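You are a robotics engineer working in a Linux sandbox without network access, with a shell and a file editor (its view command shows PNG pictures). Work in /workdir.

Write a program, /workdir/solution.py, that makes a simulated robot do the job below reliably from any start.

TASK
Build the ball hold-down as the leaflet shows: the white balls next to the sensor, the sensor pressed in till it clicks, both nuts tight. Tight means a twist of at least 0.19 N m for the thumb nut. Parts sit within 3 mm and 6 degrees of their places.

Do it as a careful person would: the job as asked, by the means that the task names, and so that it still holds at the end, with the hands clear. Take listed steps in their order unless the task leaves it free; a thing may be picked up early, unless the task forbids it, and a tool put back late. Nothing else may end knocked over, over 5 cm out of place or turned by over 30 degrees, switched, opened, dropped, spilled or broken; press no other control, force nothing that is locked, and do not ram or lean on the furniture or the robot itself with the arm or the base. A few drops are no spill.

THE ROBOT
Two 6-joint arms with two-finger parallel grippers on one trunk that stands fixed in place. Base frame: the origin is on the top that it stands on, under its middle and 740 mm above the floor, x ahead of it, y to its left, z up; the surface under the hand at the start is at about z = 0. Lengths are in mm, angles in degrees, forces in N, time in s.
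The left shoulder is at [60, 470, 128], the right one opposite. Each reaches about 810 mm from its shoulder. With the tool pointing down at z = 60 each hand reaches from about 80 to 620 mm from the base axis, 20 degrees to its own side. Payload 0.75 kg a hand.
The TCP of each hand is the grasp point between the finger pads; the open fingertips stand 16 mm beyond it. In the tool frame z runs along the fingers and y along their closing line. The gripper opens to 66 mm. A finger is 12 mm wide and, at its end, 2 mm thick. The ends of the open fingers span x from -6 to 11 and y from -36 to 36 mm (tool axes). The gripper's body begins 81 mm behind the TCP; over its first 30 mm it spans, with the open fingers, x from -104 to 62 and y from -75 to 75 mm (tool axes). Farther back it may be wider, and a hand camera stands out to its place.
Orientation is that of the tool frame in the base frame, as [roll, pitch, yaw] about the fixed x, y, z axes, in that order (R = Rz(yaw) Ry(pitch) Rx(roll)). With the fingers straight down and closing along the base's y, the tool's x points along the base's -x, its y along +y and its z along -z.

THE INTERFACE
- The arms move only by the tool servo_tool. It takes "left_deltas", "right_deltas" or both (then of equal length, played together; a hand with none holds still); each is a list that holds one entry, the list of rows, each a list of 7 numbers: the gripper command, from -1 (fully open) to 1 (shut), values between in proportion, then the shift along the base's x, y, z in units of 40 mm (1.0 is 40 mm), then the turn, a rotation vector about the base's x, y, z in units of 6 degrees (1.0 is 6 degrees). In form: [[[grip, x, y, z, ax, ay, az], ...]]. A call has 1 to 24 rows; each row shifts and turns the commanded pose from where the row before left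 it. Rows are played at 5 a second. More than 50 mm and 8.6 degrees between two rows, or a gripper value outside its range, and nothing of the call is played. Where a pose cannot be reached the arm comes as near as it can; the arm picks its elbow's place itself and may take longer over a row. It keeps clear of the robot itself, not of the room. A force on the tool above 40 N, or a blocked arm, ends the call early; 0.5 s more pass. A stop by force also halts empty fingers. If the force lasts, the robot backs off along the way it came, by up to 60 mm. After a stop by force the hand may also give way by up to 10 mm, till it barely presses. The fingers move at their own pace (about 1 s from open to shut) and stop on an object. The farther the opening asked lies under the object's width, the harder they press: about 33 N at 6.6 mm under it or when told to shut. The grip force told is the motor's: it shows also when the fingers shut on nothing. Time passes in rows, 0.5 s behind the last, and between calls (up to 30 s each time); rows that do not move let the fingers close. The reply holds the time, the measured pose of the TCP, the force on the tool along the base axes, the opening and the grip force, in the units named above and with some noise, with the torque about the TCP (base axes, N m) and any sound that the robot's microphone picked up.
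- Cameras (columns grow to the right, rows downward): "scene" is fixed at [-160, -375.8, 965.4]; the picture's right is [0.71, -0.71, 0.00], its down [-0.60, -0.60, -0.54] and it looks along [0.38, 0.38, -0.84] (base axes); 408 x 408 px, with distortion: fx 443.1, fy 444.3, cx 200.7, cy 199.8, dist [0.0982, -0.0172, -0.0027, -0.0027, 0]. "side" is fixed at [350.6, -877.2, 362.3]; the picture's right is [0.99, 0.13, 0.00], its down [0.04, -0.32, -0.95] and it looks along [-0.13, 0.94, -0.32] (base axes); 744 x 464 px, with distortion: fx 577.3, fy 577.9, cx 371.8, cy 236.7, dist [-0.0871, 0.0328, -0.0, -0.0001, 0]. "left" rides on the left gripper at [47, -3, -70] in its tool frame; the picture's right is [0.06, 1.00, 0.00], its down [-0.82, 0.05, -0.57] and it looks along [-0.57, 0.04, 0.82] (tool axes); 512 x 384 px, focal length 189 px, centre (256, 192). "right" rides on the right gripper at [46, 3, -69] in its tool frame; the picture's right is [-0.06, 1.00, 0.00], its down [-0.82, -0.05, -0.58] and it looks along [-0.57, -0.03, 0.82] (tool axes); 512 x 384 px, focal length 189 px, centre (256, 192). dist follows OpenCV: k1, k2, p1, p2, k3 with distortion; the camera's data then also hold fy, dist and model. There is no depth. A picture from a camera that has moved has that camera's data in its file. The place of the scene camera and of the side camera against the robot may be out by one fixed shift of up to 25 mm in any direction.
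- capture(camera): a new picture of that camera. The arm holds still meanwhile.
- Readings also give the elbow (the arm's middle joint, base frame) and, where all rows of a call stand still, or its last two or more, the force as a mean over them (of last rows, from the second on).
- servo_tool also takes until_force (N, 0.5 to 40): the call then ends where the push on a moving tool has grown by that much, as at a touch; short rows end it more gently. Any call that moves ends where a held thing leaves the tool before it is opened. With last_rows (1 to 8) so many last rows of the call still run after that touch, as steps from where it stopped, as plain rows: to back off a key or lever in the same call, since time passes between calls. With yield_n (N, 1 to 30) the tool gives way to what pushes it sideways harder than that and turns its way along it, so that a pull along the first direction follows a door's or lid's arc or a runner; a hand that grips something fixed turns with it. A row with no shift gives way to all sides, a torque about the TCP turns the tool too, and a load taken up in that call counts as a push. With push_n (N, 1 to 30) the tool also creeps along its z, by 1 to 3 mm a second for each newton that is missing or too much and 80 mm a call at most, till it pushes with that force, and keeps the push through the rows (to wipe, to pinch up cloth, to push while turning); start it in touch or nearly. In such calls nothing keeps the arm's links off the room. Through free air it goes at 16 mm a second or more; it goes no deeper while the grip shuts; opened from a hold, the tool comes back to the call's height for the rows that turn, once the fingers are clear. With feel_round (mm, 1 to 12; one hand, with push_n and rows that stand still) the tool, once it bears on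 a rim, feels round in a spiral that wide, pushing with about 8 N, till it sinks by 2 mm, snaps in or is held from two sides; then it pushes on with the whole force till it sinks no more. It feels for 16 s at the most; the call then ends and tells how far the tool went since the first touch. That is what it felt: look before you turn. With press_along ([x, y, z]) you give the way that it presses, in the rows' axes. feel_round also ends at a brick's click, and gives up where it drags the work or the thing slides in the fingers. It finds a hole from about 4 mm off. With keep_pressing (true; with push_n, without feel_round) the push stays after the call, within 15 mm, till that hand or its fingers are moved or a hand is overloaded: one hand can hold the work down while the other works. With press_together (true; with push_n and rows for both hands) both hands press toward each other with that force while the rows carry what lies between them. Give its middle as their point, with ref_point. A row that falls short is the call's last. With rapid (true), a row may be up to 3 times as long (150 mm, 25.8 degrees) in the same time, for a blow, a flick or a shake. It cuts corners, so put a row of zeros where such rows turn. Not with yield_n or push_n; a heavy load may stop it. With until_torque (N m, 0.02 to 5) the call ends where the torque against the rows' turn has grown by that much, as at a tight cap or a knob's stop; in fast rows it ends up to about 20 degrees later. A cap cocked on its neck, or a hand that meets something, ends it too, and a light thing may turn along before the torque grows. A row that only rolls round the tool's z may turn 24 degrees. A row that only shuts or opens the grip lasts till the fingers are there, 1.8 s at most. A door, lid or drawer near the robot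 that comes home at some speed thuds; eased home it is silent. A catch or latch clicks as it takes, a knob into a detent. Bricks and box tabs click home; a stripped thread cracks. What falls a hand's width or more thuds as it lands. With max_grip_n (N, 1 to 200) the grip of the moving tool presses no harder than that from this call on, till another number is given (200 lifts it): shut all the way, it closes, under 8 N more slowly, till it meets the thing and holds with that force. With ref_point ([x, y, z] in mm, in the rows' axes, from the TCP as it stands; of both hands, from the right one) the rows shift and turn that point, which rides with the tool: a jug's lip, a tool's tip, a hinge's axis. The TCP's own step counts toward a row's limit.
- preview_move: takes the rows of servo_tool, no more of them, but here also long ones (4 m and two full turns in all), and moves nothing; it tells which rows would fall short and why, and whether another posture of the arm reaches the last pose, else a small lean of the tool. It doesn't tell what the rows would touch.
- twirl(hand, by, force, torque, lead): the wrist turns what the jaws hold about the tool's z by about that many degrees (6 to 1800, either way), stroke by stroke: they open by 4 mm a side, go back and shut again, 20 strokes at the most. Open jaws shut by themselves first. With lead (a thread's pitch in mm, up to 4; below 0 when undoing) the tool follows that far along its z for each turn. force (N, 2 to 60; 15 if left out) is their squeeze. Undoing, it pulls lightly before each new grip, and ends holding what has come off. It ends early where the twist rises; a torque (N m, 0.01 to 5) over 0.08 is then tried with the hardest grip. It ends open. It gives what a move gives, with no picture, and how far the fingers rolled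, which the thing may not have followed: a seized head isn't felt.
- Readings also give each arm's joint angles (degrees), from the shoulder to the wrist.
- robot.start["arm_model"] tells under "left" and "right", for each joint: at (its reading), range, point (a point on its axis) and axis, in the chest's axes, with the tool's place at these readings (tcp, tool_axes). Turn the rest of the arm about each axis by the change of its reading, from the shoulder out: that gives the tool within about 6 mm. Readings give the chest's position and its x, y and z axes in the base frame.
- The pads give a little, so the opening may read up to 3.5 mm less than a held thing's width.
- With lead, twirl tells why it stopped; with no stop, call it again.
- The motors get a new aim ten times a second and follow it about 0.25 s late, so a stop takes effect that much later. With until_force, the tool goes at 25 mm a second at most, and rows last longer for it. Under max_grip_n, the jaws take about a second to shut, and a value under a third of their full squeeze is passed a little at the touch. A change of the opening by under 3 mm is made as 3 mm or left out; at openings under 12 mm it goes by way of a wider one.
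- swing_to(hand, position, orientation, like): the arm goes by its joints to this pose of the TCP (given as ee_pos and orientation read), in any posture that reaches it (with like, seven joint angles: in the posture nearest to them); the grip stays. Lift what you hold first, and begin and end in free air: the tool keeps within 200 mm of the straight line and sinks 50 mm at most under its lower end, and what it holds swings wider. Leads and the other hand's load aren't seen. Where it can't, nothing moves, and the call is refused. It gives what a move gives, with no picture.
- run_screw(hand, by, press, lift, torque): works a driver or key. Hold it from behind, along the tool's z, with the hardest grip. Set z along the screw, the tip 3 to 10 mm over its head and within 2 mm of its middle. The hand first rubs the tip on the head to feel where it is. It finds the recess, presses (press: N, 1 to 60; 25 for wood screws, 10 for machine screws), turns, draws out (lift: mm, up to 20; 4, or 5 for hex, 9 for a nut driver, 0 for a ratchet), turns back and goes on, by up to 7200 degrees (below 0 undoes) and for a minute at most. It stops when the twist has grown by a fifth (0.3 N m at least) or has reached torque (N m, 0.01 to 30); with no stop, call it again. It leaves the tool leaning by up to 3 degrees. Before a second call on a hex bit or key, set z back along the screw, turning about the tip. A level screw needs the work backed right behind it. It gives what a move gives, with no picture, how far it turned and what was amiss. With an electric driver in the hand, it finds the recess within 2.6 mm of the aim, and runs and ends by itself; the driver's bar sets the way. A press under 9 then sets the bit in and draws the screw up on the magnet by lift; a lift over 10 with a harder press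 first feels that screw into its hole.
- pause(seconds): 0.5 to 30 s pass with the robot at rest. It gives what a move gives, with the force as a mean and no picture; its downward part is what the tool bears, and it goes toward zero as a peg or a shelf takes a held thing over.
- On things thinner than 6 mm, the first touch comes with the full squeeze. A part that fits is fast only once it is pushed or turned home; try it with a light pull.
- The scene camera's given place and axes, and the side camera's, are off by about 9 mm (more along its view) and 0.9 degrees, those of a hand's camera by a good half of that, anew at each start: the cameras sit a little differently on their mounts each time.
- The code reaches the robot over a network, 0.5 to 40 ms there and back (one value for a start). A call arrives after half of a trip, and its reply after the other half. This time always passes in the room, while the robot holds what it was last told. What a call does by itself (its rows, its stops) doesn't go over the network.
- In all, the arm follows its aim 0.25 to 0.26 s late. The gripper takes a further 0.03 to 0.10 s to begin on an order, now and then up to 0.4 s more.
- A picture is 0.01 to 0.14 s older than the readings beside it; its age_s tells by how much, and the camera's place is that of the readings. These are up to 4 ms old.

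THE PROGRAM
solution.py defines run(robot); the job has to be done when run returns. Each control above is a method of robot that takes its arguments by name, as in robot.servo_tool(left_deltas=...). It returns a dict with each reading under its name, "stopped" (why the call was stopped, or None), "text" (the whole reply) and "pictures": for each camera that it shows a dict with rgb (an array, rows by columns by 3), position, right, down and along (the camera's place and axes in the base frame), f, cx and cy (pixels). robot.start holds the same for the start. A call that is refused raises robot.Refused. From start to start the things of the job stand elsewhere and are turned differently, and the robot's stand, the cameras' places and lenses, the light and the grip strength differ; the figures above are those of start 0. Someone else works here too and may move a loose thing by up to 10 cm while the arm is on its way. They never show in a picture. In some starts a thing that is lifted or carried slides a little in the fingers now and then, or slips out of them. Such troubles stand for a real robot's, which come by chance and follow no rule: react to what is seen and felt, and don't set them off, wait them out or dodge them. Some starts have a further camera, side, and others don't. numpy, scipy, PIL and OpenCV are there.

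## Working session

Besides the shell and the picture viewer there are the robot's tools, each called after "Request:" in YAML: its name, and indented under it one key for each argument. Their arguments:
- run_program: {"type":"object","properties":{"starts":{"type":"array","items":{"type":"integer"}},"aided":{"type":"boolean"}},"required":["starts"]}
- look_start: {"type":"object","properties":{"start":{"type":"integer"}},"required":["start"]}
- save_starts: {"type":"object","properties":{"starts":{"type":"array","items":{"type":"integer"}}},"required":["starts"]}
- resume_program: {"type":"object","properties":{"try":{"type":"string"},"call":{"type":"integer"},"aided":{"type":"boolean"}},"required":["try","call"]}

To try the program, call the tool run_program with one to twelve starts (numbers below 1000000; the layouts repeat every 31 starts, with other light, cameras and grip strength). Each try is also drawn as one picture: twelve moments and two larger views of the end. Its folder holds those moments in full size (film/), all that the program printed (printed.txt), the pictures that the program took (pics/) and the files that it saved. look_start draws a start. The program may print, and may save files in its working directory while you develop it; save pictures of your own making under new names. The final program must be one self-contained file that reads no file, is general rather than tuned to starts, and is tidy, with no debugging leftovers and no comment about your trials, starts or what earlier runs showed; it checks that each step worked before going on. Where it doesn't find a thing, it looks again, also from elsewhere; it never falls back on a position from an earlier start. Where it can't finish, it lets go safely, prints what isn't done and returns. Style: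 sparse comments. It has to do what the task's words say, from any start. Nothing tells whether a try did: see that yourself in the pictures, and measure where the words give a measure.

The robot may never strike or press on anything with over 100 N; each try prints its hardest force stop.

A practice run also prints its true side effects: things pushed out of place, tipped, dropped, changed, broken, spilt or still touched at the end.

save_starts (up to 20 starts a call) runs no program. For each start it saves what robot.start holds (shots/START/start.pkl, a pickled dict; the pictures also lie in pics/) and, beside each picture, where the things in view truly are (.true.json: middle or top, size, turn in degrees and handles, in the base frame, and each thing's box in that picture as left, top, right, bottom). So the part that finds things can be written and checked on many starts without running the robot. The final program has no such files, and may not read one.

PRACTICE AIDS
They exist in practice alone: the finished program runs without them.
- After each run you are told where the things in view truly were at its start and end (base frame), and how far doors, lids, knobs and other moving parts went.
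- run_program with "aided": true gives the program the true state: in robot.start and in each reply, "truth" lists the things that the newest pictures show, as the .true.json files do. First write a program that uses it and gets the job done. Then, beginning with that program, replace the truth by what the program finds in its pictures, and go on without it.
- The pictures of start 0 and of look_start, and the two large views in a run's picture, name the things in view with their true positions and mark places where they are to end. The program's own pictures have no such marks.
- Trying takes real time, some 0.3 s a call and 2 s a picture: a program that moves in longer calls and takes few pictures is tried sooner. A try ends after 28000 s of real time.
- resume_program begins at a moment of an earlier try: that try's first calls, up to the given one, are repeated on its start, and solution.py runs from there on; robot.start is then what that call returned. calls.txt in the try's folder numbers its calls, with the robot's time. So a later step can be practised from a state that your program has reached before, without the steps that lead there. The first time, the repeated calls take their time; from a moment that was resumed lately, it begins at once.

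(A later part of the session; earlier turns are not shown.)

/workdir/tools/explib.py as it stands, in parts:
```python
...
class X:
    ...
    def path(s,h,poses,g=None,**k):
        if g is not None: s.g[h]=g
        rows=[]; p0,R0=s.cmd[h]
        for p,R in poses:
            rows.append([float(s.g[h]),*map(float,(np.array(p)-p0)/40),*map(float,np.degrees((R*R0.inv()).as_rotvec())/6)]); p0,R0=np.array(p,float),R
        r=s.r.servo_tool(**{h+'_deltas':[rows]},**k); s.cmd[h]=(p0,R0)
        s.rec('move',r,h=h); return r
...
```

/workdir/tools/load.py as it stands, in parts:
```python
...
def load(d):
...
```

View /tmp/end.png

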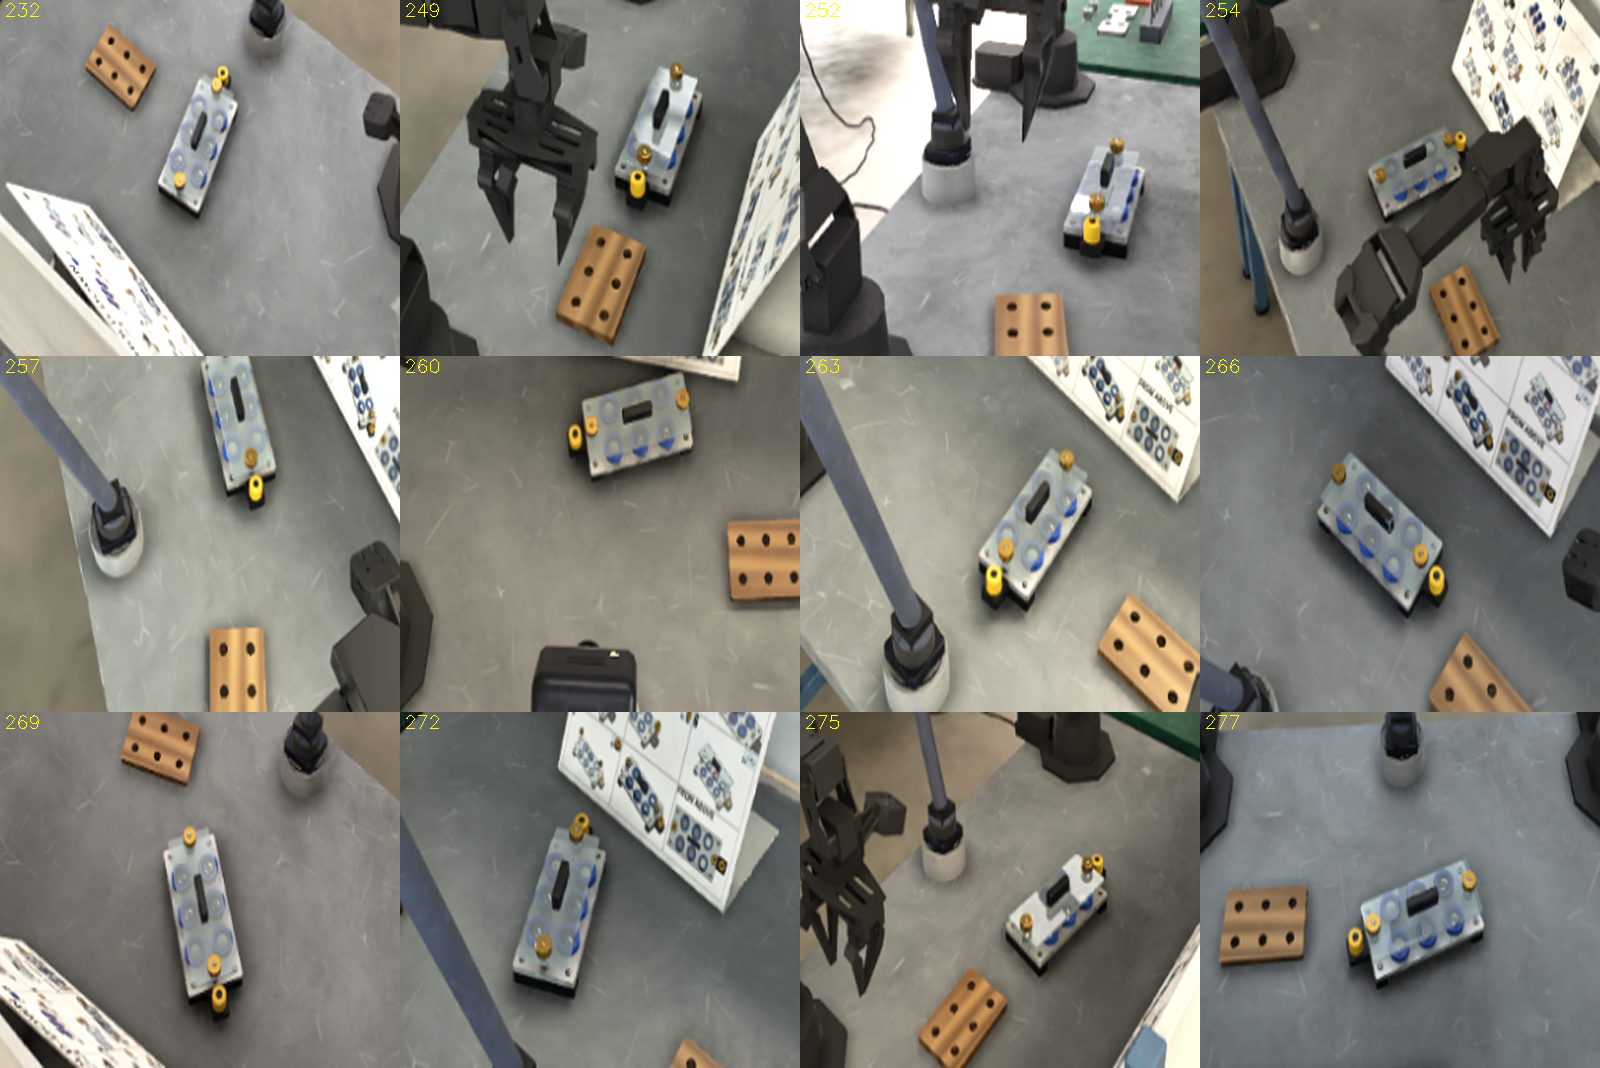

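```bash
cd /workdir; timeout 60 python - <<'EOF'
import cv2,glob,numpy as np,os,json
rows=[]
for d in ('runs/051_start232','runs/051_start254'):
    fs=sorted(glob.glob(d+'/pics/*.json'),key=lambda f:int(os.path.basename(f).split('_')[0]))
    fs=[f for f in fs if not os.path.basename(f).startswith('000')]
    z=[json.load(open(f))['position'][2] for f in fs]
    hi=[i for i in range(24,len(fs)) if z[i]>225 and z[i-1]<=225]
    print(d,[(os.path.basename(fs[i]),round(z[i])) for i in hi])
    for i in hi:
        r=[]
        for f in fs[i-1:i+3]:
            im=cv2.imread(f[:-4]+'png'); im=cv2.resize(np.clip(im*1.3,0,255).astype(np.uint8),(400,300)); cv2.putText(im,d[-3:]+' '+os.path.basename(f)[:-5],(4,16),0,.55,(0,255,255)); r.append(im)
        rows.append(np.hstack(r))
cv2.imwrite('/tmp/stops.png',np.vstack(rows[:5]))
EOF
```

```text
runs/051_start232 [('307_right.json', 238), ('362_left.json', 234)]
runs/051_start254 [('366_right.json', 238)]
```

View /tmp/stops.png

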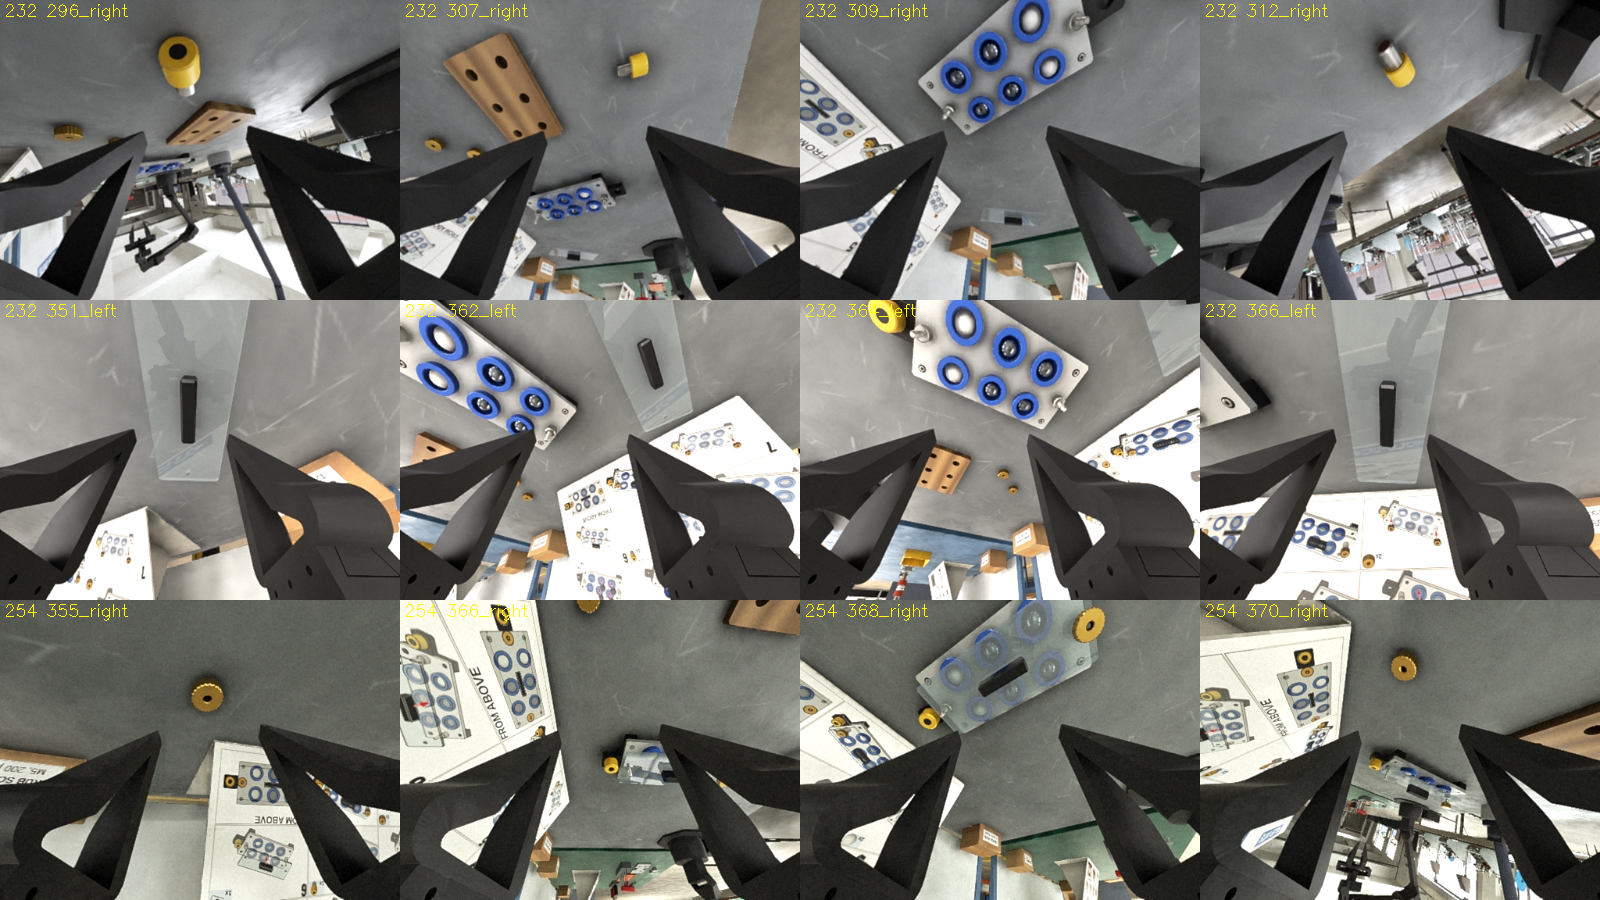

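```bash
cd /workdir; timeout 60 python - <<'EOF'
import cv2,glob,numpy as np,os,json
rows=[]
for d in ('runs/051_start257','runs/051_start272','runs/051_start266','runs/051_start275'):
    fs=sorted(glob.glob(d+'/pics/*.json'),key=lambda f:int(os.path.basename(f).split('_')[0]))
    fs=[f for f in fs if not os.path.basename(f).startswith('000')]
    z=[json.load(open(f))['position'][2] for f in fs]
    hi=[i for i in range(24,len(fs)) if z[i]>225 and z[i-1]<=225]
    print(d,[(os.path.basename(fs[i]),round(z[i])) for i in hi])
    for i in hi[:1]:
        r=[]
        for f in fs[i-1:i+3]:
            im=cv2.imread(f[:-4]+'png'); im=cv2.resize(np.clip(im*1.3,0,255).astype(np.uint8),(400,300)); cv2.putText(im,d[-3:]+' '+os.path.basename(f)[:-5],(4,16),0,.55,(0,255,255)); r.append(im)
        rows.append(np.hstack(r))
cv2.imwrite('/tmp/stops.png',np.vstack(rows))
EOF
rm -f final_048.py.bak; cmp solution.py runs/051_start277/solution.py && echo "solution.py is the tested file"; grep -nE "^(import|from) " solution.py; grep -niE "trial|earlier run|debug|todo|imwrite|np\.(save|load)|\bopen\(" solution.py
```

```text
runs/051_start257 [('411_left.json', 234)]
runs/051_start272 [('187_left.json', 233), ('196_left.json', 231), ('206_right.json', 230), ('430_left.json', 230)]
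runs/051_start266 [('319_left.json', 225)]
runs/051_start275 [('359_right.json', 242)]
solution.py is the tested file
6:from contextlib import suppress
7:from dataclasses import dataclass, replace
8:from functools import lru_cache, partial
9:from itertools import product
11:import cv2
12:import numpy as np
13:from scipy.ndimage import map_coordinates
14:from scipy.optimize import least_squares
15:from scipy.spatial.transform import Rotation
```

View /tmp/stops.png

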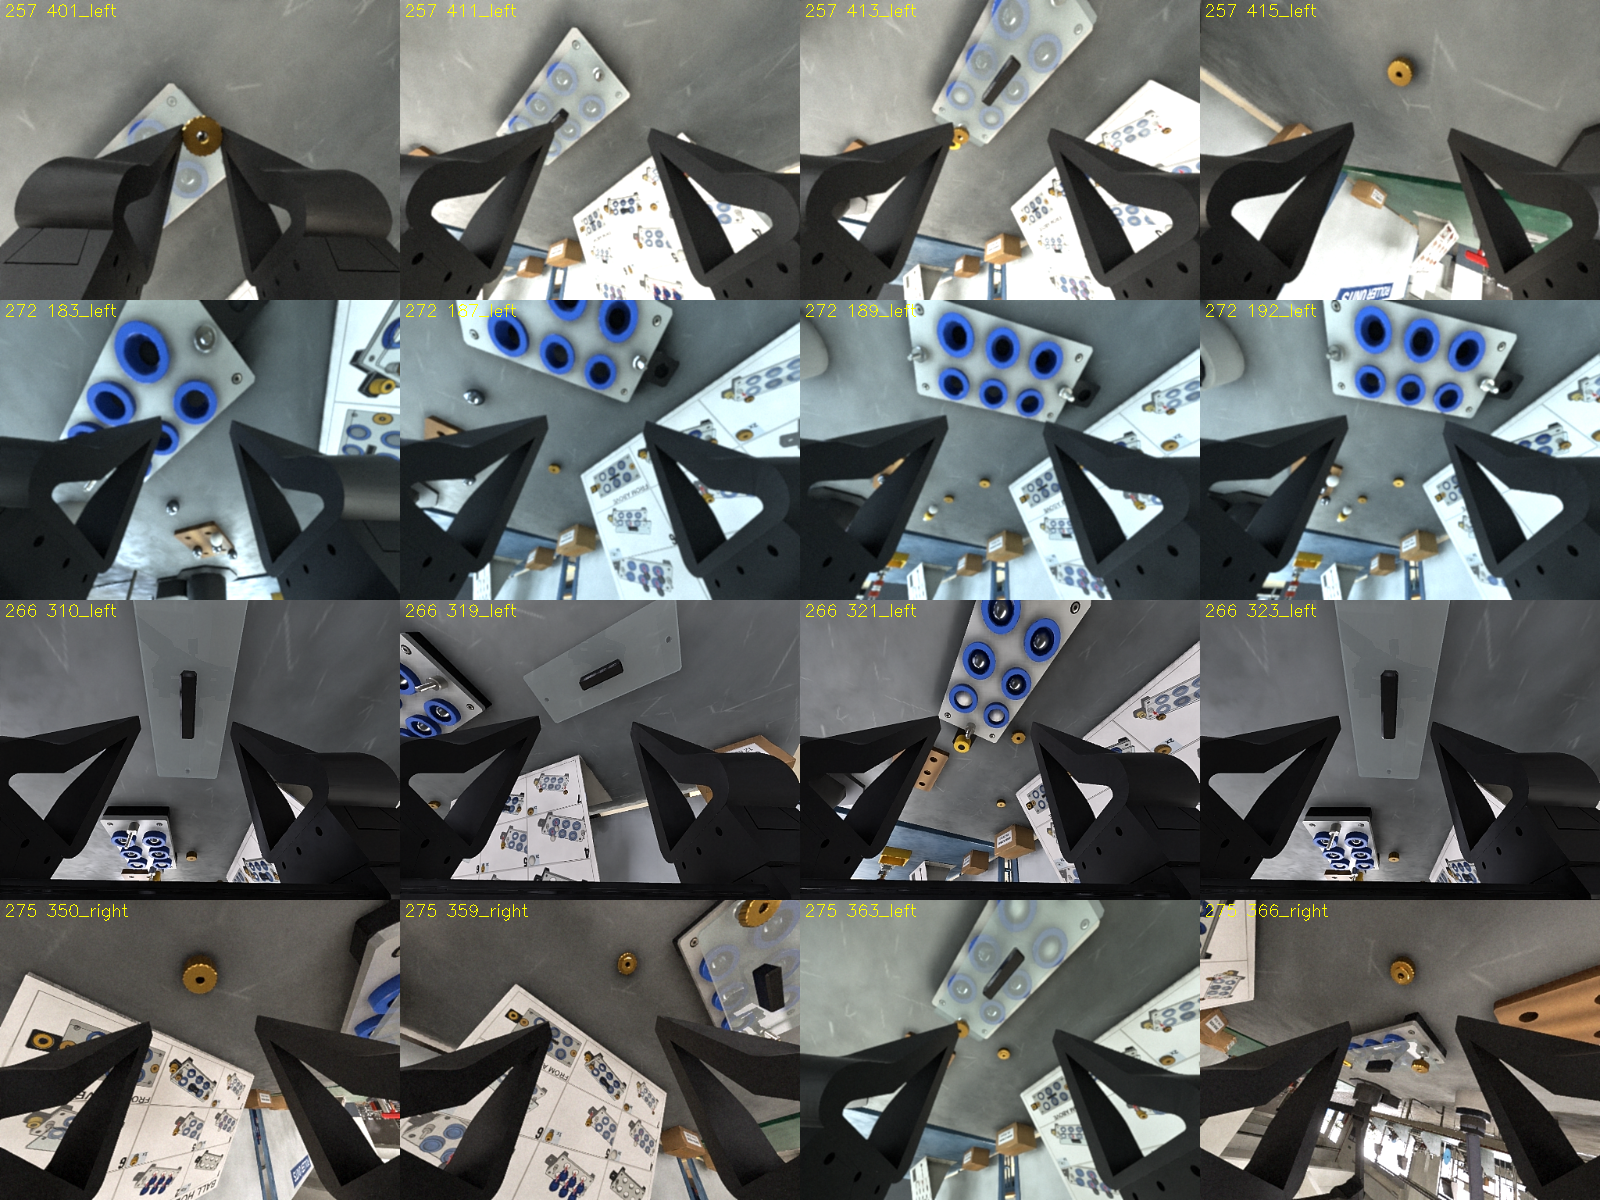

